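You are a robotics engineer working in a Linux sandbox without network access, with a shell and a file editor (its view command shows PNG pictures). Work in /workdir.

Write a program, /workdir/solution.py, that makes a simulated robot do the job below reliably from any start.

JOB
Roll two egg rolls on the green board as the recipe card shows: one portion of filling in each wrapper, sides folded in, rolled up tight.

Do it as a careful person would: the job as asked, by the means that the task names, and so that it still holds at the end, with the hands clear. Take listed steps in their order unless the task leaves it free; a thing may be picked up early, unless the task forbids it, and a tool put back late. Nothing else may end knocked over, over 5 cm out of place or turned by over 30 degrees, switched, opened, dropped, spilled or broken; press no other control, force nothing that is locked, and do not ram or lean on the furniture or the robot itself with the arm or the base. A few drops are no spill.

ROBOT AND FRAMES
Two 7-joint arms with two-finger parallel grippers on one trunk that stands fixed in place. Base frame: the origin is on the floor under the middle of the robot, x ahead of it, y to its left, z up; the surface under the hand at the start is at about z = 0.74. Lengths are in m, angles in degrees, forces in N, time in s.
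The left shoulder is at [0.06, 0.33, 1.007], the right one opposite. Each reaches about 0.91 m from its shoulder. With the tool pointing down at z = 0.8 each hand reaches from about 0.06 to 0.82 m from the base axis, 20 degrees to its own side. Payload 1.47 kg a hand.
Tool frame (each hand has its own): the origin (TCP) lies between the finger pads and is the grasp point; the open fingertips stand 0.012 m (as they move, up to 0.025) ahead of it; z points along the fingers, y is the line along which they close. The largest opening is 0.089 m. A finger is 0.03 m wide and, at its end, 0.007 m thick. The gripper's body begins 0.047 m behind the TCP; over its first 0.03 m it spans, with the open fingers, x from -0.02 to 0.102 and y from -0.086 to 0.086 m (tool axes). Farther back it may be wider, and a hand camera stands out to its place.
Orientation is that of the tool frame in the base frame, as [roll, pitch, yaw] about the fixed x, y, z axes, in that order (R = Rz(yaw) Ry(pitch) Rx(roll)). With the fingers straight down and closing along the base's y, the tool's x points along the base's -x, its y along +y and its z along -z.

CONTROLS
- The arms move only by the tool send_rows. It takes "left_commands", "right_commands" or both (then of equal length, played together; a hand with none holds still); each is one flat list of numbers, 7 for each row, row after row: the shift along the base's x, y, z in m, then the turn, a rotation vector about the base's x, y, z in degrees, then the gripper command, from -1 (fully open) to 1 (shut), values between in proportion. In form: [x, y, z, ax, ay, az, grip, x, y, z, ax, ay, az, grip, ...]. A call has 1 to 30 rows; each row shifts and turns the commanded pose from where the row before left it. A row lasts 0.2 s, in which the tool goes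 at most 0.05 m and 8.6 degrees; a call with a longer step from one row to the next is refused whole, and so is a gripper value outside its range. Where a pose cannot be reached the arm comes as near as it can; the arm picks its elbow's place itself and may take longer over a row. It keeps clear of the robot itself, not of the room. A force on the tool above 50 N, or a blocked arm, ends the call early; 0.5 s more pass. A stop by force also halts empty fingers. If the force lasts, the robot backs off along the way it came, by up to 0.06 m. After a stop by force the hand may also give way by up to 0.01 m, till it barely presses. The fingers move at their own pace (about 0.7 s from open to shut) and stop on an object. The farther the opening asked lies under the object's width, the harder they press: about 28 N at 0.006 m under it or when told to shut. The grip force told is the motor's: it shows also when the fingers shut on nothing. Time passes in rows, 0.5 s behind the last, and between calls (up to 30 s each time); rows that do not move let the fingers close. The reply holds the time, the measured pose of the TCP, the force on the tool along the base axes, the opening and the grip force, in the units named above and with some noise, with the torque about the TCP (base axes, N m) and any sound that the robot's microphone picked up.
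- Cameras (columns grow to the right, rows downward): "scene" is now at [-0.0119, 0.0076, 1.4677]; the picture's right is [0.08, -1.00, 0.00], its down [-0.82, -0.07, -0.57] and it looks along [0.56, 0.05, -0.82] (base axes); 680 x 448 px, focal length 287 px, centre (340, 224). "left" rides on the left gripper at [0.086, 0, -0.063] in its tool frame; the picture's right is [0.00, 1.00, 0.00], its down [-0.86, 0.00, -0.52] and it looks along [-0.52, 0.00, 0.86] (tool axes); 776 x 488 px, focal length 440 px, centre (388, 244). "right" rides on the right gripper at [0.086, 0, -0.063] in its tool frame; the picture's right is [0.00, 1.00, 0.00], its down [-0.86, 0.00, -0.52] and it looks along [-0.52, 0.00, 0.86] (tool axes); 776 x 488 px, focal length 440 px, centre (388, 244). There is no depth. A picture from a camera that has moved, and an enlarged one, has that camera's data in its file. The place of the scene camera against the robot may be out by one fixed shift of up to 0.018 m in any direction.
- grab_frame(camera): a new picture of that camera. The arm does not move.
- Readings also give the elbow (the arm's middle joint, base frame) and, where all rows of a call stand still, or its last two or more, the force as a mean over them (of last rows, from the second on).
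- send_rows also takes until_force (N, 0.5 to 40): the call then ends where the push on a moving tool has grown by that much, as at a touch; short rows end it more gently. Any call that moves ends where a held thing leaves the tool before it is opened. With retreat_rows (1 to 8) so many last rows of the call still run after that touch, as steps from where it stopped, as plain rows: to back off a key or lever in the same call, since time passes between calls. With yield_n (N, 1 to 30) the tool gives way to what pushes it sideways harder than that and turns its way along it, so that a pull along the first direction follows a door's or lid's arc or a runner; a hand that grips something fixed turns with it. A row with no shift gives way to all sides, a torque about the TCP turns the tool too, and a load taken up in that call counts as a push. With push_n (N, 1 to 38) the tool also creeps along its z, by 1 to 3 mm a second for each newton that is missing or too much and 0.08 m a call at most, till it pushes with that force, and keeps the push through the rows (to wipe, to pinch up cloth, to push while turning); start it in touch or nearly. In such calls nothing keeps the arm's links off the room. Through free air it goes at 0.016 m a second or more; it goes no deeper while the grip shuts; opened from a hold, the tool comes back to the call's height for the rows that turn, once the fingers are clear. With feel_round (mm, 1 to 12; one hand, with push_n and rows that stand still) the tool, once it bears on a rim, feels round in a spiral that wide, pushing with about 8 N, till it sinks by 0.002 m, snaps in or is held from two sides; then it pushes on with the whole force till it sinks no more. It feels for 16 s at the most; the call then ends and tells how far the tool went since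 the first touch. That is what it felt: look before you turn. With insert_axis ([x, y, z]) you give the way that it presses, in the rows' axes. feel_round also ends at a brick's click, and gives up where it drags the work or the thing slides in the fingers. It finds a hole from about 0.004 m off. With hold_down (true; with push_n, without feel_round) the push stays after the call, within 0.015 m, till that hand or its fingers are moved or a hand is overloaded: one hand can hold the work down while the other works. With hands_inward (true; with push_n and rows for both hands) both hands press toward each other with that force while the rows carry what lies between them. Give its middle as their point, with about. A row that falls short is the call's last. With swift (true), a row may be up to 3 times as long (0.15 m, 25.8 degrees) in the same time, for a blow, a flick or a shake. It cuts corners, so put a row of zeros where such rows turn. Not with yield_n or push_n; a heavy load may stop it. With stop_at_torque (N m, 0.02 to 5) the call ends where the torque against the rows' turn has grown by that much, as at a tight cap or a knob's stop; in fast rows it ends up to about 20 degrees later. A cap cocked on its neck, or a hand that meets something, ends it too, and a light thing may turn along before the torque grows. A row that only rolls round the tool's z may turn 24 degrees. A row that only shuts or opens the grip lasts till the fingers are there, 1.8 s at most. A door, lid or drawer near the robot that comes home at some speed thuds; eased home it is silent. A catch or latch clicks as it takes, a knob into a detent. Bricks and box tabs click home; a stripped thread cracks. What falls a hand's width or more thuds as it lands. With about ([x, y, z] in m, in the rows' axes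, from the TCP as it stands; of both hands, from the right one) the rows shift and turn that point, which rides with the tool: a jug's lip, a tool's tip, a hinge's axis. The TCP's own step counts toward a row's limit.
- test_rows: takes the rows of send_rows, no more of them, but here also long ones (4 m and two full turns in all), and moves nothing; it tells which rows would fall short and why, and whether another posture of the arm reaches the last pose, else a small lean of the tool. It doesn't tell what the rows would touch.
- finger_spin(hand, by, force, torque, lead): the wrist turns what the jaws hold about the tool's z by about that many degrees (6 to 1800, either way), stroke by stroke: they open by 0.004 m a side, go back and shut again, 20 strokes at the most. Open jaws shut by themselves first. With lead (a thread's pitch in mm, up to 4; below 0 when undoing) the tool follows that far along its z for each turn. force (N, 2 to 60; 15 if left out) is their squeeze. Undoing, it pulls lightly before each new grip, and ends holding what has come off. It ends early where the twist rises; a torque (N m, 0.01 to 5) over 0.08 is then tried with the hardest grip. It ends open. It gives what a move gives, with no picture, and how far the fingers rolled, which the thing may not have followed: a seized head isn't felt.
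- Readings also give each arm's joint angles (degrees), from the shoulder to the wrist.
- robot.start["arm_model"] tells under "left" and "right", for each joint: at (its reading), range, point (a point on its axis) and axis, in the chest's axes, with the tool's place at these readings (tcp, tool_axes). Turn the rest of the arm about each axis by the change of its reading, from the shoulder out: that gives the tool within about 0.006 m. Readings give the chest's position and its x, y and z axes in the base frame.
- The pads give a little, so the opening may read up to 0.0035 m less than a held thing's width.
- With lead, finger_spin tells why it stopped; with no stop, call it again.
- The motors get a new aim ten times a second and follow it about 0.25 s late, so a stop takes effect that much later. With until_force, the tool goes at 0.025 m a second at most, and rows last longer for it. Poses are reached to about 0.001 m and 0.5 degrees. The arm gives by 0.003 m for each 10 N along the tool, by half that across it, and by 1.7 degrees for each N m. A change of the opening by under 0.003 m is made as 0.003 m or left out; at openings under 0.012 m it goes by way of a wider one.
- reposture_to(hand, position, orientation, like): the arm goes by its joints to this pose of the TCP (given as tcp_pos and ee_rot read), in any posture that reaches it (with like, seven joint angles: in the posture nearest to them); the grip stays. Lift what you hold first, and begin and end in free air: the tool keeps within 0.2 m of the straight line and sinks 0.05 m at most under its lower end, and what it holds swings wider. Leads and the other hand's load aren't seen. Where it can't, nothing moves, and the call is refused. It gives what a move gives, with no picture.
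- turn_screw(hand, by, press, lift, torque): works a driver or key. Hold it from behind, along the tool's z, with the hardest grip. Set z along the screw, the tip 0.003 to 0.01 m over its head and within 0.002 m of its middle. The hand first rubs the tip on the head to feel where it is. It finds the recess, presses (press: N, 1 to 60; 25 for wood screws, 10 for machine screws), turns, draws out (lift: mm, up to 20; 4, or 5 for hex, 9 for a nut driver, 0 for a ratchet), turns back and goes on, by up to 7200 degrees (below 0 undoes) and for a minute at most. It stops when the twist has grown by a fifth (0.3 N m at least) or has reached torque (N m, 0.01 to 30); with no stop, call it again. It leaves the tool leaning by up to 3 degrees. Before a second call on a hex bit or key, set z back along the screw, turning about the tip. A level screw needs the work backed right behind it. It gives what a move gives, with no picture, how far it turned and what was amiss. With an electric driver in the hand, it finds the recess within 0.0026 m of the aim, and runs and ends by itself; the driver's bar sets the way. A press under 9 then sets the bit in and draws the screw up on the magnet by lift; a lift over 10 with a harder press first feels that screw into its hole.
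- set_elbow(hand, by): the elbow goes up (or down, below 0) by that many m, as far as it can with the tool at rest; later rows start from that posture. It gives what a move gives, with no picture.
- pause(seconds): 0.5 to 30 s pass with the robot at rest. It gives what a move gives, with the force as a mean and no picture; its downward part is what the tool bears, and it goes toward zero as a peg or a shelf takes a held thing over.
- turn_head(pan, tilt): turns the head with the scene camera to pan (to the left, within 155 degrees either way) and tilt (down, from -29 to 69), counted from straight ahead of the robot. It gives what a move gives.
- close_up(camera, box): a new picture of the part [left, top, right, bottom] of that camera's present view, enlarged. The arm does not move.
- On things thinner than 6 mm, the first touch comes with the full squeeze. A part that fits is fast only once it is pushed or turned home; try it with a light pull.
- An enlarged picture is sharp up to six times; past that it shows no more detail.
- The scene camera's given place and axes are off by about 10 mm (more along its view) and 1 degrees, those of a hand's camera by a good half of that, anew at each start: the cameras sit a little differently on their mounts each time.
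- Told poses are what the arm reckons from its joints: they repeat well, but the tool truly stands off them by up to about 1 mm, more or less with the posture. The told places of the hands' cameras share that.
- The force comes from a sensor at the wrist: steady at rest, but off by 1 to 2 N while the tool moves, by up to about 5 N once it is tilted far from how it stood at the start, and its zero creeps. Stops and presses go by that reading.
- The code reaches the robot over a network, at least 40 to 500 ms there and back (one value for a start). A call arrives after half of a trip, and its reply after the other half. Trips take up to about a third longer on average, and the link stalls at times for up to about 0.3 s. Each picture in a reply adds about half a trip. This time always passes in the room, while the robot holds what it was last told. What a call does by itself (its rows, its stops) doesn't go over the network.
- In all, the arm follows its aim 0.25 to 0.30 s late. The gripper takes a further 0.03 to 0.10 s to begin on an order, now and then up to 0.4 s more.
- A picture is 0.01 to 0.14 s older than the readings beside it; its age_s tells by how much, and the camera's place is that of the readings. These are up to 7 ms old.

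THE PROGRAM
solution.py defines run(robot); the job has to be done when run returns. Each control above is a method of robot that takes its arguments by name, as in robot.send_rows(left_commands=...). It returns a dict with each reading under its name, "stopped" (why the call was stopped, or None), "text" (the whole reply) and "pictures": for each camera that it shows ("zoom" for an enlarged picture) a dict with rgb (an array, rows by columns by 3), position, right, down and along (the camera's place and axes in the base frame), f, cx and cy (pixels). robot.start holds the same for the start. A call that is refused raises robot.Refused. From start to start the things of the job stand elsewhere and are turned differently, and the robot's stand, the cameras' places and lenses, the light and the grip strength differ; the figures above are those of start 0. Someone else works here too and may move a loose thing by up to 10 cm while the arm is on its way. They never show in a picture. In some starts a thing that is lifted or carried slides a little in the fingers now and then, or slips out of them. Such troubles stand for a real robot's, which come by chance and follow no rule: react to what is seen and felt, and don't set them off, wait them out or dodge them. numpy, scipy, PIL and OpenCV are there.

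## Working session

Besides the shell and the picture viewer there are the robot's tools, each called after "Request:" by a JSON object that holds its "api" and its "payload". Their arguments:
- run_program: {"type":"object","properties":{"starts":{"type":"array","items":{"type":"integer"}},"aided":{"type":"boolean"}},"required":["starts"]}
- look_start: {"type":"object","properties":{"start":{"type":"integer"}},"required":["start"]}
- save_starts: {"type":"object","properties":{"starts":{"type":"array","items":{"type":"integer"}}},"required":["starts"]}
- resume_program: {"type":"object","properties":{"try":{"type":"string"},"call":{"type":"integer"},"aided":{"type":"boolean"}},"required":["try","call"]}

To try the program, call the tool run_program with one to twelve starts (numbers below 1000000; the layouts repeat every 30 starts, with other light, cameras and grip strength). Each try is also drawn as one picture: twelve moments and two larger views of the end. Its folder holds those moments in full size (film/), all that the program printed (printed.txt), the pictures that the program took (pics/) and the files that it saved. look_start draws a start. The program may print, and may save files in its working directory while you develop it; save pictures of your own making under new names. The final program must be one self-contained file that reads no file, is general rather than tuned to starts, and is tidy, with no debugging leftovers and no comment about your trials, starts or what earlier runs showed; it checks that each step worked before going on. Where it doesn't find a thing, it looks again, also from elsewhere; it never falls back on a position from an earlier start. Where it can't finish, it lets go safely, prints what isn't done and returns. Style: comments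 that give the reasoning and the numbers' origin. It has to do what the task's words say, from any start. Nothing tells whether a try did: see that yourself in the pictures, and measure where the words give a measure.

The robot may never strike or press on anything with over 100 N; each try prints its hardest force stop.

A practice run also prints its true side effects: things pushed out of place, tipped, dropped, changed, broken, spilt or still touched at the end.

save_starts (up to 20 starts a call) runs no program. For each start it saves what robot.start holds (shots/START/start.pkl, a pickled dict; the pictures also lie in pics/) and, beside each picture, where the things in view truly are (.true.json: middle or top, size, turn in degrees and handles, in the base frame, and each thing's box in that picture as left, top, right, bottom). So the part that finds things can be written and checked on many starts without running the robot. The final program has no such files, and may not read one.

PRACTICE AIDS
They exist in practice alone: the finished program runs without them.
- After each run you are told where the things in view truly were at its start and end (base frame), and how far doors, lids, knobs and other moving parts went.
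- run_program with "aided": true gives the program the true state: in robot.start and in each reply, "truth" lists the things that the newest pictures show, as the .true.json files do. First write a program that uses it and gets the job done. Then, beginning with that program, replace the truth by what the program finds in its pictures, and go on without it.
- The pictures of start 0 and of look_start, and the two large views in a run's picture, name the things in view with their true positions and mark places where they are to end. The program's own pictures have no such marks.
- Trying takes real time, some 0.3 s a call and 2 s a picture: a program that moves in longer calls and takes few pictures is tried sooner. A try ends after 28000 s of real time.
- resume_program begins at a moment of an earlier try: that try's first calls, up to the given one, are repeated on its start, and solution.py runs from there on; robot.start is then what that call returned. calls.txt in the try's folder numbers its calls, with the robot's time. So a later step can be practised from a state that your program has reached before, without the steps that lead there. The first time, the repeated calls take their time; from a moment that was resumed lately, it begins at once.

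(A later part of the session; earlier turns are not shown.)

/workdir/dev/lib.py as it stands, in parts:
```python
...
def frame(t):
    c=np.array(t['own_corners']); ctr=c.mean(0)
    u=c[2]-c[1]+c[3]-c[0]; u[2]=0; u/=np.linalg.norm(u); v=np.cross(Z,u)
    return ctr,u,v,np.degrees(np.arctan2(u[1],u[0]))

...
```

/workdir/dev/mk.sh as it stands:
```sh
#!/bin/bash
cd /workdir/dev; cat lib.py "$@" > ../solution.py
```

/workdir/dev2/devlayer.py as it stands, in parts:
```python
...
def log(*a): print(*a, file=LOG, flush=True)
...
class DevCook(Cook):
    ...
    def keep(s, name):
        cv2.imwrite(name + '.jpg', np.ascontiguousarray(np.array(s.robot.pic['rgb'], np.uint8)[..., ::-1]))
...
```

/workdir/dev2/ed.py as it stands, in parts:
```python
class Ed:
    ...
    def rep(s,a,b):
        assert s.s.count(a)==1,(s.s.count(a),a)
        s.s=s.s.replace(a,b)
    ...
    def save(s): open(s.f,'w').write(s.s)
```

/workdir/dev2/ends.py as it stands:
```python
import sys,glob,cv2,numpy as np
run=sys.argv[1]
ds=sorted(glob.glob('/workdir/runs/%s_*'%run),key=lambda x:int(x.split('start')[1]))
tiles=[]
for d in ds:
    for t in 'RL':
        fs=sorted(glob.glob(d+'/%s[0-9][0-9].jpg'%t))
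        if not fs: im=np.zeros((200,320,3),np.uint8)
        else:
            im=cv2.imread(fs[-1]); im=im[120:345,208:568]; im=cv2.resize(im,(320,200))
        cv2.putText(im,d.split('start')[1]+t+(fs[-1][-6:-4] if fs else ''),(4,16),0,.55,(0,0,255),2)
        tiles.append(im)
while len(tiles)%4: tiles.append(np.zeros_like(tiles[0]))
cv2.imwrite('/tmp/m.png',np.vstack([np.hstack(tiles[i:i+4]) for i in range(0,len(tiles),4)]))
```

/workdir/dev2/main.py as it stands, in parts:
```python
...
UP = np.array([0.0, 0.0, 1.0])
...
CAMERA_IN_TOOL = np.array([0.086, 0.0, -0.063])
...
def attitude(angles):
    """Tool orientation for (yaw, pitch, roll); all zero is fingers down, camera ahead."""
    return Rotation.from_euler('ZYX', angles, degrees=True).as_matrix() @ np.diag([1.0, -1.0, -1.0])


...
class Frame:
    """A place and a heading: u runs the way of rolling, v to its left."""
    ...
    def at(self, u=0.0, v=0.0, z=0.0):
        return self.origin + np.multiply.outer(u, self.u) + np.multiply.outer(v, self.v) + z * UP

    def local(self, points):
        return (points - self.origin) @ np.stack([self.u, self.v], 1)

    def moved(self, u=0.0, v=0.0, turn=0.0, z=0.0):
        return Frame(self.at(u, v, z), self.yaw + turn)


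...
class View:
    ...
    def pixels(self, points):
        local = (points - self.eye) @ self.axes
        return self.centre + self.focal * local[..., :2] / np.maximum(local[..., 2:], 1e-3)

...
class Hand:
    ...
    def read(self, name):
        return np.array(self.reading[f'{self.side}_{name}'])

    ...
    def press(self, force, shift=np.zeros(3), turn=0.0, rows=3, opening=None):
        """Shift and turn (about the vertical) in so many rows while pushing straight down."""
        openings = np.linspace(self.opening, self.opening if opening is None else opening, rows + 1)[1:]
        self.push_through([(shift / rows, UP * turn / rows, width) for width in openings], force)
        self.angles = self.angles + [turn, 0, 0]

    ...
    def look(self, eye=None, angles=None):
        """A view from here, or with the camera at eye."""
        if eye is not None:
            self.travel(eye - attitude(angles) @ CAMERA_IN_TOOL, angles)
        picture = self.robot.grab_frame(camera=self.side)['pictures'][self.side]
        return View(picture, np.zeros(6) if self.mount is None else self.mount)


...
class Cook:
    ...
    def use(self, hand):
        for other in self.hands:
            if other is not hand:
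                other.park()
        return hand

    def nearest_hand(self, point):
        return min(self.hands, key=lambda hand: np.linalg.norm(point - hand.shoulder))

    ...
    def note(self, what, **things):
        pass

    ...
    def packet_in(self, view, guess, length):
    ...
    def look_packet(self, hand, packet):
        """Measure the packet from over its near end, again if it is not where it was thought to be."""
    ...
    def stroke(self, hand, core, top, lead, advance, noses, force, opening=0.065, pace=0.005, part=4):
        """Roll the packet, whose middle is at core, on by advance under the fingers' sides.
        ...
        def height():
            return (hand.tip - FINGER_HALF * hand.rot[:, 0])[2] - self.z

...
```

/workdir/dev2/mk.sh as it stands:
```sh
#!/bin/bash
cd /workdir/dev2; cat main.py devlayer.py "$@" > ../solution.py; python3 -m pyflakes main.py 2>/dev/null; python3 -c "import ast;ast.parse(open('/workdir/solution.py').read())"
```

View /tmp/m.png

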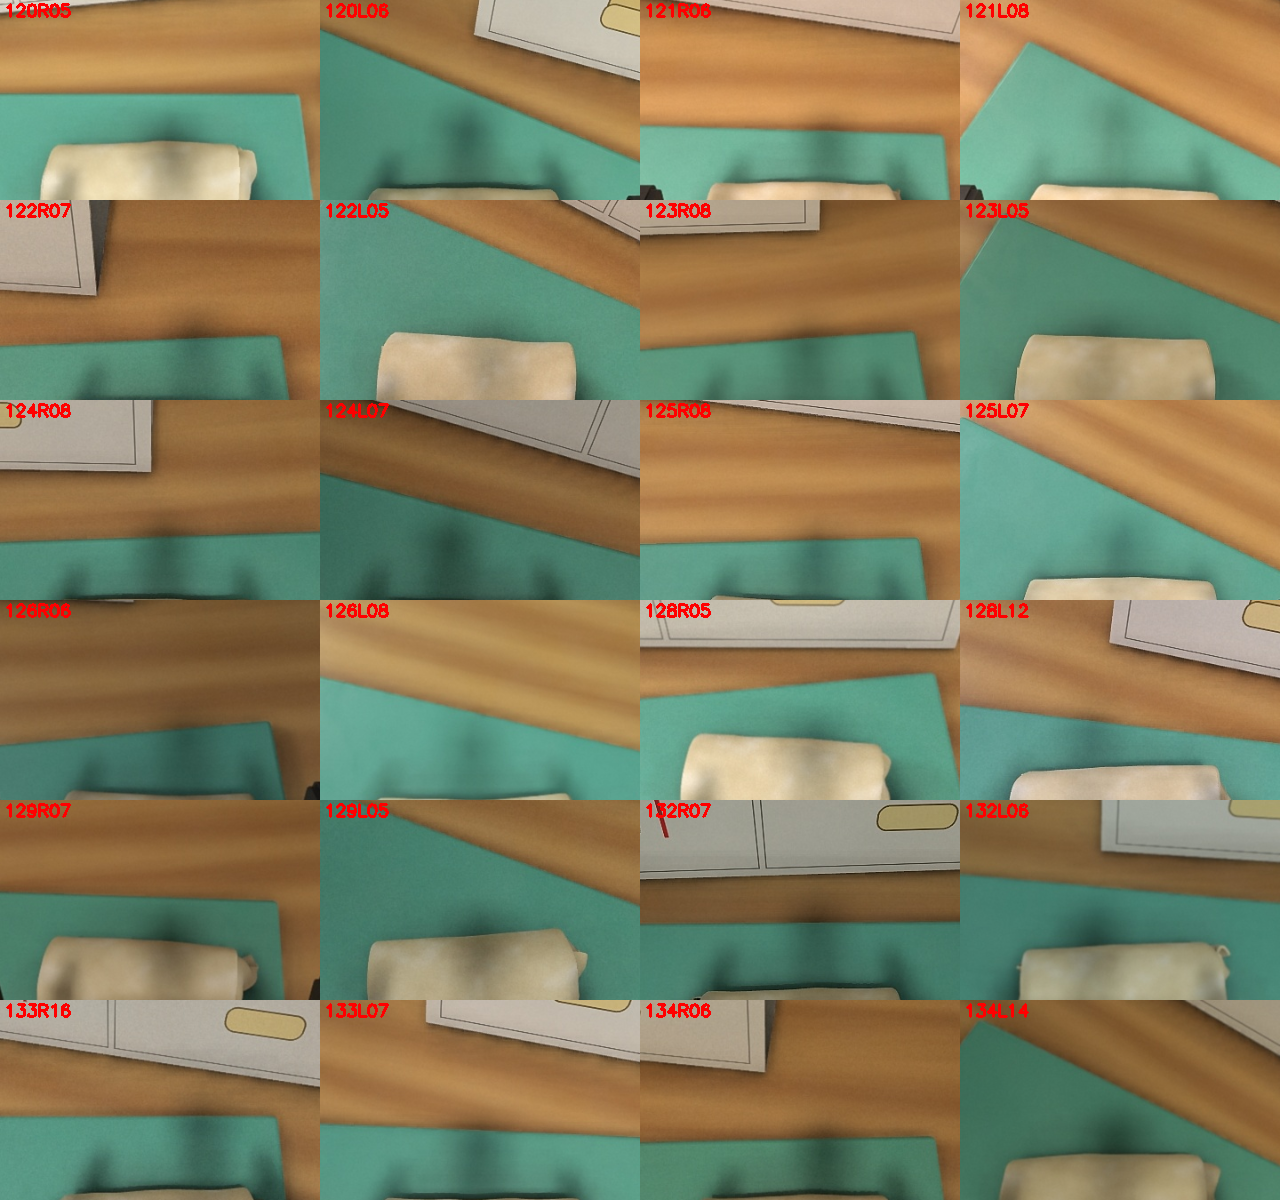

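```bash
cd /workdir/dev2; sed -i 's/im\[120:345,208:568\]/im[245:470,208:568]/' ends.py; python3 ends.py 067
```

```text
(no output)
```

View /tmp/m.png

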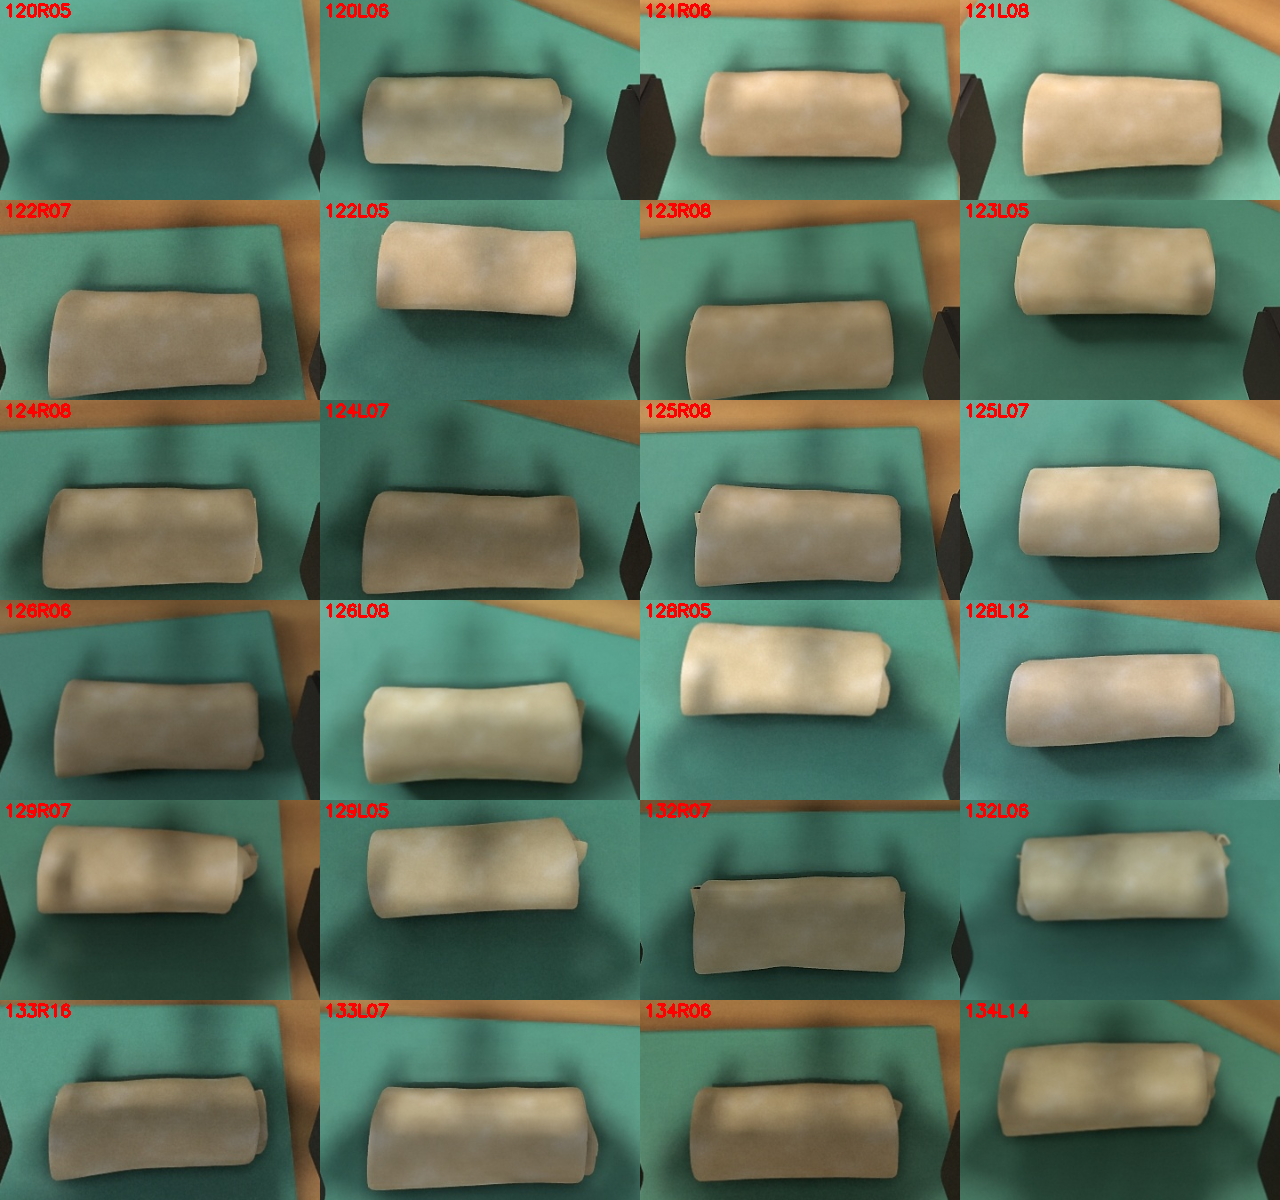

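View /workdir/runs/067_start126/film.png

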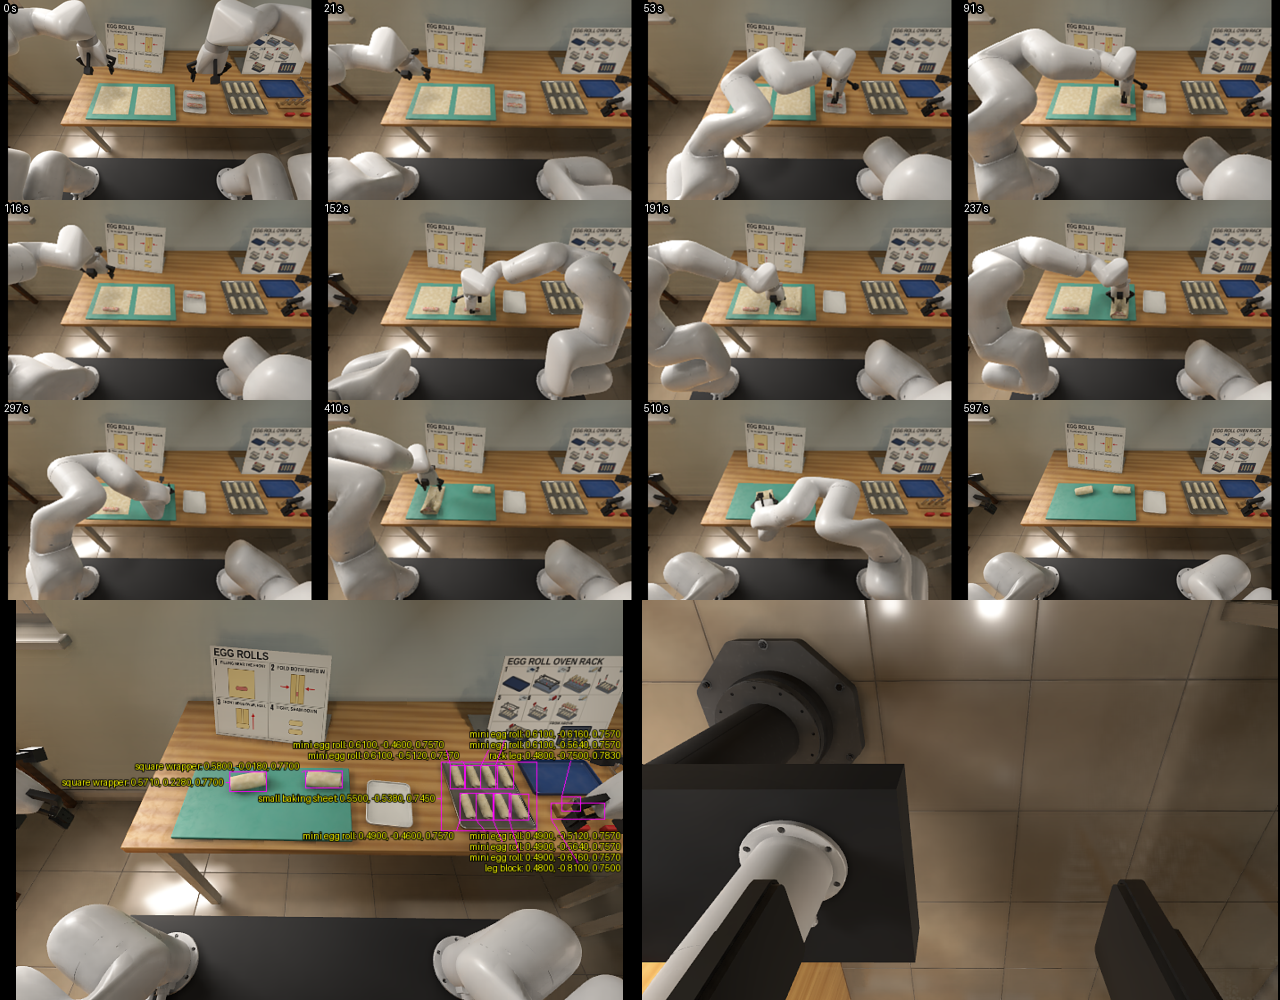

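```bash
cd /workdir/dev2; grep -n "def next_stroke" -A14 main_v4.py | head -40; grep -v '^   \.' /workdir/runs/067_start123/log.txt | sed -n '/R04/,/== L/p' | cut -c1-190
```

```text
887:    def next_stroke(self, hand, packet, seam, bias):
888-        core = 0.029 if packet.length > 0.125 else 0.025
889-        if packet.pink is not None and len(packet.pink) > 400:
890-            core = np.percentile(packet.pink[:, 0], 95) - 0.012
891-        frame = packet.frame.moved(u=core + bias)
892-        if packet.length > 0.185:
893-            return self.stroke(hand, frame, 0.036, -0.001, 0.059, self.p['flip'], 12, pace=self.p['pace'], part=int(0.02 / self.p['pace']))
894-        noses = self.p['second'] if packet.length > 0.125 else (10, 14)
895-        return self.stroke(hand, frame, 0.048, 0, min(0.069, seam - core + 0.004), noses, 12)
896-
897-    def work(self):
898-        self.find_board()
899-        self.calibrate(self.hands[0], 1)
900-        self.calibrate(self.hands[1], 0)
901-        self.board = Frame((self.sheets[0].origin + self.sheets[1].origin) / 2, self.sheets[0].yaw)
packet #138 R04 at [-0.022, -0.169] yaw -9.0 L 0.108 W 0.118 tail 0.003 | core [0.022, -0.001] skew 3 tilt 4 | far [0.107, 0.003] top 0.040 open 0.27
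seam #138 seam=0.108
free #140 left q [51.0, 29.0, -9.0, 128.0, -141.0, 58.0, 169.0] E [0.18, 0.19, 1.24]
stroke #144 tcp -0.021 z 0.0327 F -1.7 0.6 8.2 contact -0.010 (0.010) side -0.001 | core -0.002 z 0.016 tilt 2 skew 3 far 0.083
stroke #146 tcp 0.021 z 0.0340 F -1.5 1.8 14.1 contact 0.019 (-0.002) side 0.002 | core 0.018 z 0.018 tilt 74 skew 3 far 0.083
stroke #148 tcp 0.059 z 0.0281 F 0.2 1.1 8.1 contact 0.037 (-0.023) side -0.009 | core 0.035 z 0.019 tilt 149 skew 2 far 0.083
stroke #150 tcp 0.099 z 0.0251 F -3.4 1.5 13.9 contact 0.051 (-0.047) side 0.011 | core 0.055 z 0.021 tilt 163 skew -1 far 0.084
stroke #152 tcp 0.117 z 0.0257 F -4.9 1.9 16.0 contact 0.061 (-0.056) side -0.004 | core 0.065 z 0.021 tilt 140 skew -2 far 0.084
packet #156 R05 at [0.042, -0.171] yaw -9.0 L 0.050 W 0.121 tail 0.000 | core [0.022, -0.004] skew -2 tilt 158 | far [0.045, 0.001] top 0.041 open 0.12
seam #156 seam=0.044
free #158 left q [46.0, 36.0, -10.0, 115.0, -144.0, 52.0, 168.0] E [0.21, 0.18, 1.21]
stroke #162 tcp -0.019 z 0.0380 F 0.5 -0.3 7.2 contact 0.004 (0.022) side -0.002 | core -0.001 z 0.021 tilt 156 skew -2 far 0.021
stroke #164 tcp 0.020 z 0.0365 F -0.5 -0.2 12.2 contact 0.021 (0.001) side -0.006 | core 0.018 z 0.021 tilt 97 skew -2 far 0.022
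stroke #166 tcp 0.030 z 0.0354 F 0.8 0.2 11.0 contact 0.028 (-0.002) side -0.009 | core 0.024 z 0.021 tilt 83 skew -2 far 0.022
packet #170 R06 at [0.042, -0.172] yaw -9.0 L 0.047 W 0.120 tail -0.000 | core [0.022, -0.003] skew -1 tilt 163 | far [0.045, 0.002] top 0.040 open 0.12
seam #170 seam=0.043
free #172 left q [48.0, 36.0, -11.0, 115.0, -144.0, 51.0, 169.0] E [0.21, 0.18, 1.21]
stroke #176 tcp -0.019 z 0.0378 F 0.1 0.8 6.8 contact -0.001 (0.018) side -0.000 | core -0.001 z 0.021 tilt 161 skew -1 far 0.021
stroke #178 tcp 0.021 z 0.0363 F 0.3 0.7 10.8 contact 0.026 (0.006) side -0.008 | core 0.020 z 0.021 tilt 102 skew -2 far 0.022
stroke #180 tcp 0.030 z 0.0347 F 0.1 0.4 11.7 contact 0.026 (-0.004) side -0.008 | core 0.025 z 0.020 tilt 91 skew -1 far 0.022
packet #184 R07 at [0.043, -0.173] yaw -9.0 L 0.048 W 0.120 tail -0.000 | core [0.023, -0.003] skew -1 tilt 169 | far [0.044, 0.003] top 0.040 open 0.12
seam #184 seam=0.043
free #186 left q [48.0, 36.0, -12.0, 115.0, -144.0, 52.0, 169.0] E [0.21, 0.18, 1.21]
stroke #190 tcp -0.019 z 0.0376 F -0.2 0.8 7.3 contact -0.006 (0.013) side -0.001 | core 0.000 z 0.021 tilt 167 skew -1 far 0.020
stroke #192 tcp 0.020 z 0.0361 F 0.4 0.5 11.1 contact 0.021 (0.001) side -0.008 | core 0.020 z 0.021 tilt 108 skew -1 far 0.021
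stroke #194 tcp 0.029 z 0.0347 F 0.4 0.4 11.6 contact 0.025 (-0.004) side -0.011 | core 0.024 z 0.020 tilt 97 skew -1 far 0.021
packet #198 R08 at [0.044, -0.174] yaw -6.3 L 0.048 W 0.120 tail -0.000 | core [0.023, -0.004] skew -2 tilt 171 | far [0.043, 0.001] top 0.040 open 0.13
seam #198 seam=0.042
== L
```

```bash
cd /workdir/dev2; cat an.py; sed -n '/packet #[0-9]* R05/,/packet #[0-9]* R06/p' /workdir/runs/067_start123/log.txt | cut -c1-190
```

```text
import sys,re,glob
for d in sorted(glob.glob('/workdir/runs/%s_*'%sys.argv[1]),key=lambda x:int(x.split('start')[1])):
    if len(sys.argv)>2 and d.split('start')[1] not in sys.argv[2:]: continue
    cur=[]
    def flush():
        if cur:
            print('    c0 %d mu'%round(cur[0][2]*1000),' '.join('%d'%(-c[1]*100) for c in cur),'|tilt',' '.join('%s'%c[3] for c in cur),'|c %d Fmin %d'%(round(cur[-1][2]*1000),min(c[4] for c in cur)),end=''); cur.clear()
    for l in open(d+'/log.txt'):
        if l.startswith('stroke'):
            m=re.search(r'z (\S+) F (\S+) (\S+) (\S+)',l); k=re.search(r'core (\S+) z \S+ tilt (\S+)',l)
            cur.append((float(m[1]),float(m[2])/max(1,float(m[4])),float(k[1]) if k else -.099,k[2] if k else '?',float(m[4])))
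            continue
        if l.startswith('   .'): continue
        flush()
        if l.startswith('abort'): print(' ABORT',end='')
        if l.startswith('lane'): print(' lane',l.split()[2][0],end='')
        if l.startswith('=='): print('\n'+d.split('_')[-1],l.strip()[3:],end=' ')
        if l.startswith('PARAMS'): print(re.sub(r"[':,{}]",'',l[7:]).strip(),end='')
        if l.startswith('packet') and not re.search(r' [RL]01 ',l):
            m=re.search(r'(\w\d\d) at .* L (\S+) W (\S+)',l); k=re.search(r'core \[(\S+), (\S+)\] skew (\S+) tilt (\S+)',l); w=re.search(r'far \[(\S+), .* top (\S+)',l)
            print(' ->',m[1],'L%d W%d'%(round(float(m[2])*1000),round(float(m[3])*1000)),('fc%d sk%s t%s'%(round((float(w[1])-float(k[1]))*1000),k[3],k[4]) if k and w else ''))
    flush()
    t=open(d+'/printed.txt').read().strip()
    if t: print('  !!',t[-300:])
packet #156 R05 at [0.042, -0.171] yaw -9.0 L 0.050 W 0.121 tail 0.000 | core [0.022, -0.004] skew -2 tilt 158 | far [0.045, 0.001] top 0.041 open 0.12
seam #156 seam=0.044
   .157 t=312.6 l n=7 - p=[0.6392, 0.0062, 0.8373] F=[2.2, -2.6, 0.9] w=0.0889 g=0.1  
   .158 t=313.9 l n=3 - p=[0.6392, 0.0062, 0.8375] F=[2.3, -2.6, 1.0] w=0.0889 g=0.0  
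free #158 left q [46.0, 36.0, -10.0, 115.0, -144.0, 52.0, 168.0] E [0.21, 0.18, 1.21]
   .159 t=315.6 l n=4 - p=[0.6324, 0.0069, 0.8174] F=[2.2, -2.7, 1.0] w=0.0655 g=0.0  
   .160 t=317.6 l n=16 U p=[0.6325, 0.0066, 0.8093] F=[2.3, -2.4, 2.9] w=0.0655 g=0.1 stopped in row 7 (left hand): the force on the tool changed  
   .161 t=318.8 l n=2 P p=[0.6342, 0.0065, 0.808] F=[2.7, -3.0, 8.2] w=0.0651 g=0.0  
stroke #162 tcp -0.019 z 0.0380 F 0.5 -0.3 7.2 contact 0.004 (0.022) side -0.002 | core -0.001 z 0.021 tilt 156 skew -2 far 0.021
   .163 t=320.8 l n=4 P p=[0.6725, -0.0007, 0.8073] F=[1.8, -2.7, 13.2] w=0.0655 g=0.2  
stroke #164 tcp 0.020 z 0.0365 F -0.5 -0.2 12.2 contact 0.021 (0.001) side -0.006 | core 0.018 z 0.021 tilt 97 skew -2 far 0.022
   .165 t=322.1 l n=1 P p=[0.6825, -0.0023, 0.8064] F=[3.1, -2.5, 12.0] w=0.0655 g=0.8  
stroke #166 tcp 0.030 z 0.0354 F 0.8 0.2 11.0 contact 0.028 (-0.002) side -0.009 | core 0.024 z 0.021 tilt 83 skew -2 far 0.022
   .167 t=325.1 l n=9 - p=[0.68, 0.0001, 0.813] F=[2.3, -2.4, 0.8] w=0.0655 g=0.0  
   .168 t=327.1 l n=6 - p=[0.6821, -0.0027, 0.8221] F=[1.8, -2.2, 0.4] w=0.0655 g=0.1  
   .169 t=329.5 l n=8 - p=[0.6481, 0.0044, 0.8962] F=[1.7, -1.3, 0.6] w=0.0889 g=0.1  
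packet #170 R06 at [0.042, -0.172] yaw -9.0 L 0.047 W 0.120 tail -0.000 | core [0.022, -0.003] skew -1 tilt 163 | far [0.045, 0.002] top 0.040 open 0.12
```

```bash
cd /workdir/dev2; cat > r.py <<'EOF'
"""r.py RUN START PACKET exp.py : build a solution that resumes right after that packet picture."""
import sys,re,subprocess
run,start,name,exp=sys.argv[1:5]
L=open('/workdir/runs/%s_start%s/log.txt'%(run,start)).read().splitlines()
mounts=[eval(l.split('mount ')[1]) for l in L if l.startswith('calibrated')]
i=[k for k,l in enumerate(L) if l.startswith('packet') and ' %s '%name in l][0]
call=int(L[i].split('#')[1].split()[0])
side=[l for l in L[:i] if l.startswith('   .')][-1].split()[2]
length=float(re.search(r' L (\S+)',L[i])[1])
open('/tmp/res.py','w').write('''
class Resume(DevCook):
    def work(s):
        for h, m in zip(s.hands, %r): h.mount = np.array(m); h.parked = True
        h = s.hands[%d]; h.parked = False; h.flat = True
        h.angles = Rotation.from_matrix(h.rot @ attitude((0, 0, 0))).as_euler('ZYX', degrees=True)
        eye = h.pos + h.rot @ CAMERA_IN_TOOL
        s.board = Frame(np.r_[eye[:2], s.z], h.angles[0]).moved(u=-0.05)
        s.tag = 'R'; log('==', 'R')
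        p = s.packet_in(h.look(), Frame(np.r_[eye[:2], s.z], h.angles[0]), %r)
        experiment(s, h, p)
COOK = Resume
'''%(mounts,side=='r',length)+open(exp).read()+'\nARGS = %r\n'%(sys.argv[5:],))
subprocess.run(['./mk.sh','/tmp/res.py'])
print('try %s_start%s call %d'%(run,start,call))
EOF
cat > e1.py <<'EOF'
def experiment(s, h, p):
    for adv in map(float, ARGS):
        log('PARAMS', adv)
        s.stroke(h, p.frame.moved(u=0.024), 0.048, -0.002, adv, (10, 14), 12)
        p = s.look_packet(h, p)
    # look at both ends
    for side in (1, -1):
        try:
            mid = p.frame.at(p.length / 2)
            h.look(mid + p.frame.v * side * 0.2 + UP * 0.17, (p.frame.yaw - side * 90, -80, 0)); s.keep('end%d' % side)
        except GiveUp as e: print(e)
EOF
sed -i '/# look at both ends/,$d' e1.py
python3 r.py 067 123 R05 e1.py 0.034 0.04 0.046; sed -n 150,160p /workdir/runs/067_start123/calls.txt | cut -c1-100
```

```text
try 067_start123 call 156
150 300.9 s grab_frame
151 302.2 s send_rows
152 302.4 s grab_frame
153 305.2 s send_rows
154 307.4 s send_rows
155 310.0 s send_rows
156 310.2 s grab_frame
157 312.6 s send_rows
158 313.9 s send_rows
159 315.6 s send_rows
160 317.6 s send_rows
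```

Request:
{"api": "resume_program", "payload": {"try": "067_start123", "call": 156, "aided": true}}

```text
start 123: the program ran to its end; ended at 385 s after 50 calls; force stops 0; side effects: none; picture: runs/068_start123/film.png
truly, at the start (base frame, m): square wrapper middle [0.618, 0.304, 0.753], its own corners [[0.522, 0.422, 0.753], [0.5, 0.208, 0.753], [0.714, 0.186, 0.753], [0.735, 0.4, 0.753]], 100% lying open; square wrapper middle [0.593, 0.055, 0.753], its own corners [[0.497, 0.173, 0.753], [0.475, -0.041, 0.753], [0.689, -0.062, 0.753], [0.711, 0.152, 0.753]], 100% lying open; pork filling portion middle [0.544, -0.242, 0.756], turned -59.0 degrees; pork filling portion middle [0.604, -0.207, 0.756], turned -59.0 degrees; square filling dish middle [0.574, -0.225, 0.746], turned -59.0 degrees; green rolling board middle [0.605, 0.18, 0.746], turned -96.0 degrees; mini egg roll middle [0.54, -0.46, 0.757], turned 0.0 degrees; mini egg roll middle [0.54, -0.512, 0.757], turned 0.0 degrees; mini egg roll middle [0.66, -0.46, 0.757], turned 0.0 degrees
truly, at the end (base frame, m): square wrapper middle [0.618, 0.304, 0.753], its own corners [[0.521, 0.422, 0.753], [0.5, 0.208, 0.753], [0.714, 0.186, 0.753], [0.735, 0.4, 0.753]], 100% lying open; square wrapper middle [0.753, -0.014, 0.756], its own corners [[0.745, 0.021, 0.777], [0.739, -0.044, 0.777], [0.806, -0.022, 0.748], [0.803, -0.016, 0.748]], 20% lying open; pork filling portion middle [0.535, 0.307, 0.765], turned -97.0 degrees; mini egg roll middle [0.54, -0.512, 0.757], turned 0.0 degrees; mini egg roll middle [0.54, -0.564, 0.757], turned 0.0 degrees; mini egg roll middle [0.54, -0.46, 0.757], turned 0.0 degrees; mini egg roll middle [0.54, -0.616, 0.757], turned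 0.0 degrees; rack leg middle [0.53, -0.75, 0.783], turned -90.0 degrees; small baking sheet middle [0.6, -0.538, 0.745], turned -90.0 degrees; rack leg middle [0.53, -0.79, 0.783], turned -90.0 degrees
Not done: the wrapper is out of sight
```

```bash
cd /workdir/dev2; grep -v '^   \.' /workdir/runs/068_start123/log.txt | cut -c1-190
```

```text
== R
packet #1 R01 at [0.065, 0.002] yaw -8.6 L 0.050 W 0.120 tail 0.001 | core [0.022, -0.004] skew -2 tilt 158 | far [0.046, 0.001] top 0.041 open 0.12
PARAMS 0.034
free #3 left q [46.0, 36.0, -10.0, 115.0, -144.0, 52.0, 168.0] E [0.22, 0.18, 1.21]
stroke #7 tcp -0.017 z 0.0380 F 0.4 0.6 7.0 contact 0.003 (0.019) side 0.003 | core -0.001 z 0.021 tilt 155 skew -2 far 0.022
stroke #9 tcp 0.024 z 0.0364 F -0.5 0.2 11.7 contact 0.022 (-0.002) side -0.005 | core 0.021 z 0.021 tilt 94 skew -2 far 0.023
stroke #11 tcp 0.051 z 0.0297 F -0.1 -0.5 7.8 contact 0.036 (-0.015) side 0.013 | core 0.035 z 0.018 tilt 51 skew -1 far 0.020
packet #15 R02 at [0.09, -0.001] yaw -3.3 L 0.051 W 0.122 tail 0.005 | core [0.027, -0.004] skew -7 tilt 74 | far [0.019, 0.004] top 0.043 open 0.13
PARAMS 0.04
free #17 left q [50.0, 41.0, -14.0, 107.0, -135.0, 49.0, 165.0] E [0.22, 0.16, 1.2]
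stroke #21 tcp -0.017 z 0.0368 F 0.4 0.4 6.9 contact -0.001 (0.016) side -0.025 | core 0.005 z 0.019 tilt 69 skew -7 far -0.006
stroke #23 tcp 0.019 z 0.0345 F 0.2 -2.3 11.4 contact 0.026 (0.007) side -0.006 | core 0.022 z 0.016 tilt 8 skew -7 far -0.009
stroke #25 tcp 0.054 z 0.0304 F -2.1 -1.6 11.4 contact 0.037 (-0.017) side -0.003 | core 0.036 z 0.017 tilt 34 skew -6 far 0.015
stroke #27 tcp 0.063 z 0.0298 F -2.5 -1.8 12.1 contact 0.042 (-0.021) side 0.004 | core 0.040 z 0.017 tilt 44 skew -5 far 0.023
packet #31 R03 at [0.122, -0.001] yaw -8.7 L 0.042 W 0.116 tail -0.003 | core [0.022, -0.002] skew -1 tilt 1 | far [0.116, 0.001] top 0.038 open 0.29
PARAMS 0.046
free #33 left q [44.0, 44.0, -11.0, 101.0, -144.0, 45.0, 166.0] E [0.24, 0.17, 1.18]
stroke #37 tcp -0.018 z 0.0328 F -0.9 0.2 7.0 contact -0.005 (0.013) side -0.004 | core -0.002 z 0.016 tilt 0 skew -1 far 0.092
stroke #39 tcp 0.021 z 0.0333 F -0.0 0.2 13.6 contact 0.019 (-0.002) side 0.003 | core 0.016 z 0.018 tilt 65 skew -1 far 0.092
stroke #41 tcp 0.056 z 0.0203 F 0.5 0.8 3.1 contact 0.028 (-0.028) side 0.006 | core 0.036 z 0.007 tilt 100 skew 1 far 0.097
stroke #43 tcp 0.073 z 0.0154 F 0.2 0.3 5.7 contact 0.042 (-0.032) side 0.020 | core 0.042 z 0.008 tilt 140 skew 1 far 0.097
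```

```bash
cd /workdir/dev2; cp main.py main_v5.py; cat ed.py; python3 - <<'EOF'
from ed import Ed
e=Ed()
e.rep("opening=0.065, pace=0.005, part=4):","opening=0.065, pace=0.005, part=4, dwell=0):")
e.rep("""            self.note('stroke', hand=hand, frame=core, height=height())
        hand.angles = poses""","""            self.note('stroke', hand=hand, frame=core, height=height())
            if dwell:
                hand.press(force + free[2], rows=dwell)
                self.note('stroke', hand=hand, frame=core, height=height())
        hand.angles = poses""")
e.save()
EOF
cat > e1.py <<'EOF'
def experiment(s, h, p):
    edge = p.frame.at(p.length - 0.005)
    for a in ARGS:
        over, dwell = map(float, a.split(','))
        seam = p.frame.local(edge)[0]
        if seam < p.length / 2 + 0.008: break
        log('PARAMS', a)
        s.stroke(h, p.frame.moved(u=0.024), 0.048, -0.002, seam - 0.024 + over, (10, 14), 12, dwell=int(dwell))
        p = s.look_packet(h, p)
EOF
python3 r.py 067 123 R05 e1.py 0.004,50 0.008,0 0.011,0
```

```text
class Ed:
    def __init__(s,f='main.py'): s.f=f; s.s=open(f).read()
    def rep(s,a,b):
        assert s.s.count(a)==1,(s.s.count(a),a)
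        s.s=s.s.replace(a,b)
    def between(s,a,b,new):
        assert s.s.count(a)==1,(s.s.count(a),a)
        i=s.s.index(a); j=s.s.index(b,i); s.s=s.s[:i]+new+s.s[j:]
    def save(s): open(s.f,'w').write(s.s)
try 067_start123 call 156
```

Request:
{"api": "resume_program", "payload": {"try": "067_start123", "call": 156, "aided": true}}

```text
start 123: the program ran to its end; ended at 392 s after 49 calls; force stops 0; side effects: none; picture: runs/069_start123/film.png
truly, at the start (base frame, m): square wrapper middle [0.618, 0.304, 0.753], its own corners [[0.522, 0.422, 0.753], [0.5, 0.208, 0.753], [0.714, 0.186, 0.753], [0.735, 0.4, 0.753]], 100% lying open; square wrapper middle [0.593, 0.055, 0.753], its own corners [[0.497, 0.173, 0.753], [0.475, -0.041, 0.753], [0.689, -0.062, 0.753], [0.711, 0.152, 0.753]], 100% lying open; pork filling portion middle [0.544, -0.242, 0.756], turned -59.0 degrees; pork filling portion middle [0.604, -0.207, 0.756], turned -59.0 degrees; square filling dish middle [0.574, -0.225, 0.746], turned -59.0 degrees; green rolling board middle [0.605, 0.18, 0.746], turned -96.0 degrees; mini egg roll middle [0.54, -0.46, 0.757], turned 0.0 degrees; mini egg roll middle [0.54, -0.512, 0.757], turned 0.0 degrees; mini egg roll middle [0.66, -0.46, 0.757], turned 0.0 degrees
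truly, at the end (base frame, m): square wrapper middle [0.618, 0.304, 0.753], its own corners [[0.521, 0.422, 0.753], [0.5, 0.208, 0.753], [0.714, 0.186, 0.753], [0.735, 0.4, 0.753]], 100% lying open; square wrapper middle [0.657, -0.002, 0.769], its own corners [[0.685, 0.037, 0.762], [0.673, -0.034, 0.758], [0.651, -0.009, 0.753], [0.655, 0.005, 0.753]], 17% lying open; pork filling portion middle [0.535, 0.307, 0.765], turned -97.0 degrees; mini egg roll middle [0.54, -0.512, 0.757], turned 0.0 degrees; mini egg roll middle [0.54, -0.564, 0.757], turned 0.0 degrees; mini egg roll middle [0.54, -0.46, 0.757], turned 0.0 degrees; mini egg roll middle [0.54, -0.616, 0.757], turned 0.0 degrees; rack leg middle [0.53, -0.75, 0.783], turned -90.0 degrees; small baking sheet middle [0.6, -0.538, 0.745], turned -90.0 degrees; rack leg middle [0.53, -0.79, 0.783], turned -90.0 degrees
```

```bash
cd /workdir/dev2; grep -v '^   \.' /workdir/runs/069_start123/log.txt | cut -c1-190
```

```text
== R
packet #1 R01 at [0.065, 0.002] yaw -8.6 L 0.050 W 0.120 tail 0.001 | far [0.046, 0.001] top 0.041 open 0.12
PARAMS 0.004,50
free #3 left q [46.0, 36.0, -10.0, 115.0, -144.0, 52.0, 168.0] E [0.22, 0.18, 1.21]
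stroke #7 tcp -0.016 z 0.0382 F 0.4 0.8 7.1 contact 0.007 (0.023) side 0.004 far 0.022
stroke #9 tcp 0.025 z 0.0361 F -0.3 -0.0 11.0 contact 0.022 (-0.003) side -0.004 far 0.023
stroke #11 tcp 0.035 z 0.0346 F 1.2 -0.2 10.9 contact 0.033 (-0.002) side -0.004 far 0.023
stroke #14 tcp 0.035 z 0.0343 F 1.5 -0.2 12.0 contact 0.032 (-0.003) side -0.006 far 0.023
packet #18 R02 at [0.065, 0.002] yaw -8.6 L 0.048 W 0.120 tail -0.000 | far [0.045, 0.002] top 0.040 open 0.12
PARAMS 0.008,0
free #20 left q [48.0, 37.0, -12.0, 114.0, -143.0, 51.0, 169.0] E [0.21, 0.18, 1.21]
stroke #24 tcp -0.017 z 0.0384 F 0.1 0.0 6.5 contact 0.005 (0.023) side -0.006 far 0.021
stroke #26 tcp 0.022 z 0.0360 F 0.4 0.3 11.6 contact 0.023 (0.001) side -0.008 far 0.022
stroke #28 tcp 0.041 z 0.0328 F 1.6 -0.6 9.6 contact 0.031 (-0.010) side -0.000 far 0.022
packet #32 R03 at [0.066, -0.001] yaw -5.0 L 0.051 W 0.120 tail 0.001 | far [0.044, 0.002] top 0.040 open 0.13
PARAMS 0.011,0
free #34 left q [52.0, 38.0, -14.0, 113.0, -137.0, 51.0, 166.0] E [0.21, 0.17, 1.21]
stroke #38 tcp -0.018 z 0.0375 F -0.9 1.1 7.9 contact -0.002 (0.016) side -0.008 far 0.020
stroke #40 tcp 0.019 z 0.0360 F 0.8 -0.0 10.4 contact 0.022 (0.003) side -0.006 far 0.020
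stroke #42 tcp 0.045 z 0.0319 F 0.1 -1.0 9.8 contact 0.035 (-0.009) side 0.009 far 0.006
packet #46 R04 at [0.064, -0.003] yaw -6.5 L 0.068 W 0.118 tail -0.002 | far [0.026, -0.001] top 0.037 open 0.17
```

```bash
cd /workdir/dev2; cp main_v5.py main.py; grep -v '^   \.' /workdir/runs/067_start128/log.txt | sed -n '/L08/,/L11/p' | cut -c1-190; tail -3 /workdir/runs/067_start129/calls.txt; cat > e2.py <<'EOF'
class Ends(DevCook):
    def work(s):
        for h in s.hands: h.angles = np.zeros(3); h.parked = True
        for k, (x, y, yaw) in enumerate(ROLLS):
            f = Frame([x, y, s.z], yaw)
            for side in (1, -1):
                eye = f.at(0, side * 0.22, 0.15)
                h = s.use(s.nearest_hand(eye))
                try:
                    h.look(eye, (yaw + side * 90, 22, 0))
                    v = h.look(); px = v.pixels(f.at(0, side * 0.04, 0.02))
                    s.robot.close_up(camera=h.side, box=[int(px[0] - 100), int(px[1] - 75), int(px[0] + 100), int(px[1] + 75)])
                    s.keep('end%d%s' % (k, 'lr'[side < 0]))
                except (GiveUp, s.robot.Refused) as e: print(e)
COOK = Ends
ROLLS = [(0.551, 0.242, 18), (0.547, 0.039, -6)]
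EOF
./mk.sh e2.py
```

```text
packet #280 L08 at [0.05, 0.11] yaw 8.2 L 0.048 W 0.127 tail 0.002 | core [0.024, -0.001] skew 2 tilt 132 | far [0.041, 0.009] top 0.042 open 0.13
seam #280 seam=0.044
free #282 right q [60.0, 51.0, 2.0, 88.0, -114.0, 60.0, 142.0] E [0.19, -0.1, 1.15]
stroke #286 tcp -0.020 z 0.0393 F -1.0 -0.9 7.4 contact -0.012 (0.008) side 0.003 | core 0.001 z 0.022 tilt 133 skew 2 far 0.017
stroke #288 tcp 0.021 z 0.0356 F 2.1 1.2 8.3 contact 0.024 (0.003) side -0.010 | core 0.023 z 0.020 tilt 70 skew 2 far 0.018
stroke #290 tcp 0.030 z 0.0325 F 1.5 0.9 9.1 contact 0.024 (-0.007) side -0.006 | core 0.026 z 0.018 tilt 57 skew 2 far 0.018
packet #294 L09 at [0.049, 0.109] yaw 9.6 L 0.046 W 0.128 tail 0.002 | core [0.024, -0.001] skew 1 tilt 122 | far [0.04, 0.01] top 0.043 open 0.13
seam #294 seam=0.043
free #296 right q [60.0, 50.0, 1.0, 90.0, -116.0, 59.0, 144.0] E [0.19, -0.1, 1.15]
stroke #300 tcp -0.020 z 0.0380 F -1.0 -0.3 7.0 contact -0.009 (0.011) side -0.003 | core -0.011 z 0.022 tilt 142 skew 2 far 0.016
stroke #302 tcp 0.018 z 0.0350 F -0.2 1.3 10.8 contact 0.010 (-0.008) side -0.015 | core 0.009 z 0.022 tilt 87 skew 3 far 0.016
stroke #304 tcp 0.028 z 0.0333 F 1.7 2.1 9.0 contact 0.019 (-0.009) side -0.013 | core 0.014 z 0.021 tilt 71 skew 3 far 0.016
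packet #308 L10 at [0.038, 0.108] yaw 9.6 L 0.052 W 0.133 tail -0.006 | core [0.013, -0.004] skew 4 tilt 166 | far [0.049, 0.01] top 0.044 open 0.15
packet #310 L11 at [0.03, 0.105] yaw 13.7 L 0.061 W 0.133 tail -0.001 | core [0.022, -0.003] skew 0 tilt 166 | far [0.059, 0.008] top 0.044 open 0.15
285 579.9 s send_rows
286 583.0 s send_rows
287 587.1 s send_rows
```

Request:
{"api": "resume_program", "payload": {"try": "067_start129", "call": 287}}

```text
start 129: the program ran to its end; ended at 623 s after 18 calls; force stops 0; side effects: none; picture: runs/070_start129/film.png
truly, at the start (base frame, m): square wrapper middle [0.516, 0.345, 0.753], its own corners [[0.425, 0.467, 0.753], [0.394, 0.255, 0.753], [0.607, 0.223, 0.753], [0.638, 0.436, 0.753]], 100% lying open; square wrapper middle [0.48, 0.098, 0.753], its own corners [[0.389, 0.22, 0.753], [0.358, 0.007, 0.753], [0.57, -0.024, 0.753], [0.602, 0.189, 0.753]], 100% lying open; pork filling portion middle [0.513, -0.214, 0.756], turned -110.0 degrees; pork filling portion middle [0.579, -0.238, 0.756], turned -110.0 degrees; green rolling board middle [0.498, 0.222, 0.746], turned -98.0 degrees; recipe card middle [0.828, 0.166, 0.873], turned -83.0 degrees; square filling dish middle [0.546, -0.226, 0.746], turned -110.0 degrees; mini egg roll middle [0.44, -0.46, 0.757], turned 0.0 degrees; mini egg roll middle [0.56, -0.46, 0.757], turned 0.0 degrees
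truly, at the end (base frame, m): square wrapper middle [0.551, 0.242, 0.77], its own corners [[0.56, 0.282, 0.772], [0.585, 0.189, 0.766], [0.569, 0.241, 0.755], [0.568, 0.244, 0.755]], 13% lying open; square wrapper middle [0.547, 0.039, 0.772], its own corners [[0.569, 0.066, 0.763], [0.552, -0.034, 0.757], [0.559, 0.042, 0.755], [0.555, 0.046, 0.755]], 13% lying open; mini egg roll middle [0.44, -0.512, 0.757], turned 0.0 degrees; mini egg roll middle [0.44, -0.564, 0.757], turned 0.0 degrees; mini egg roll middle [0.44, -0.46, 0.757], turned 0.0 degrees; mini egg roll middle [0.44, -0.616, 0.757], turned 0.0 degrees; small baking sheet middle [0.5, -0.538, 0.745], turned -90.0 degrees; rack leg middle [0.43, -0.75, 0.783], turned -90.0 degrees; rack leg middle [0.43, -0.79, 0.783], turned -90.0 degrees; mini egg roll middle [0.56, -0.512, 0.757], turned 0.0 degrees; mini egg roll middle [0.56, -0.564, 0.757], turned 0.0 degrees; mini egg roll middle [0.56, -0.46, 0.757], turned 0.0 degrees; mini egg roll middle [0.56, -0.616, 0.757], turned 0.0 degrees; leg block middle [0.43, -0.81, 0.75], turned -90.0 degrees
```

```bash
cd /workdir/runs/070_start129; python3 -c "
import cv2,glob,numpy as np
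fs=sorted(glob.glob('end*.jpg'));print(fs)
t=[cv2.resize(cv2.imread(f),(480,360)) for f in fs]
while len(t)%2: t.append(t[0]*0)
cv2.imwrite('/tmp/m.png',np.vstack([np.hstack(t[i:i+2]) for i in range(0,len(t),2)]))"
```

```text
['end0l.jpg', 'end0r.jpg', 'end1l.jpg', 'end1r.jpg']
```

View /tmp/m.png

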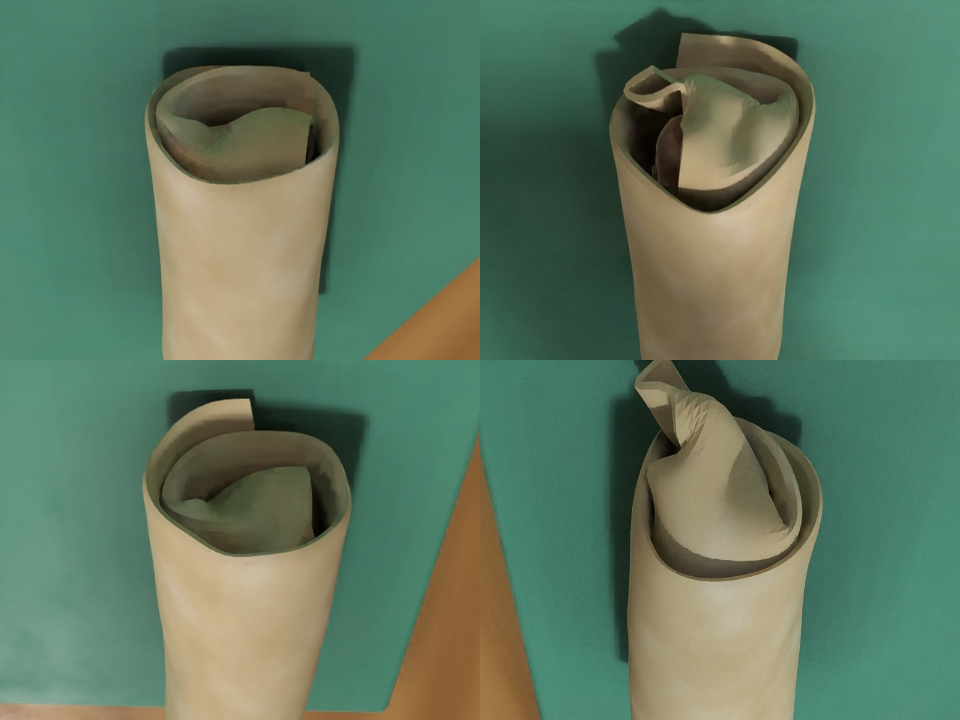

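```bash
cd /workdir/dev2; cat crop.py; python3 crop.py 067 4 129L02 129L03 129L04 129L05 120R02 120R03 120R04 120R05 122L02 122L03 122L04 122L05
```

```text
import sys,cv2,numpy as np
run,cols=sys.argv[1],int(sys.argv[2]); tiles=[]
import re
for a in sys.argv[3:]:
    m=re.match(r'(\d+)([RL]\d\d)',a); im=cv2.imread('/workdir/runs/%s_start%s/%s.jpg'%(run,m[1],m[2]))
    im=im[130:450,228:548].copy(); cv2.putText(im,a,(4,16),0,.55,(0,0,255),2); tiles.append(im)
while len(tiles)%cols: tiles.append(np.zeros_like(tiles[0]))
cv2.imwrite('/tmp/m.png',np.vstack([np.hstack(tiles[i:i+cols]) for i in range(0,len(tiles),cols)]))
```

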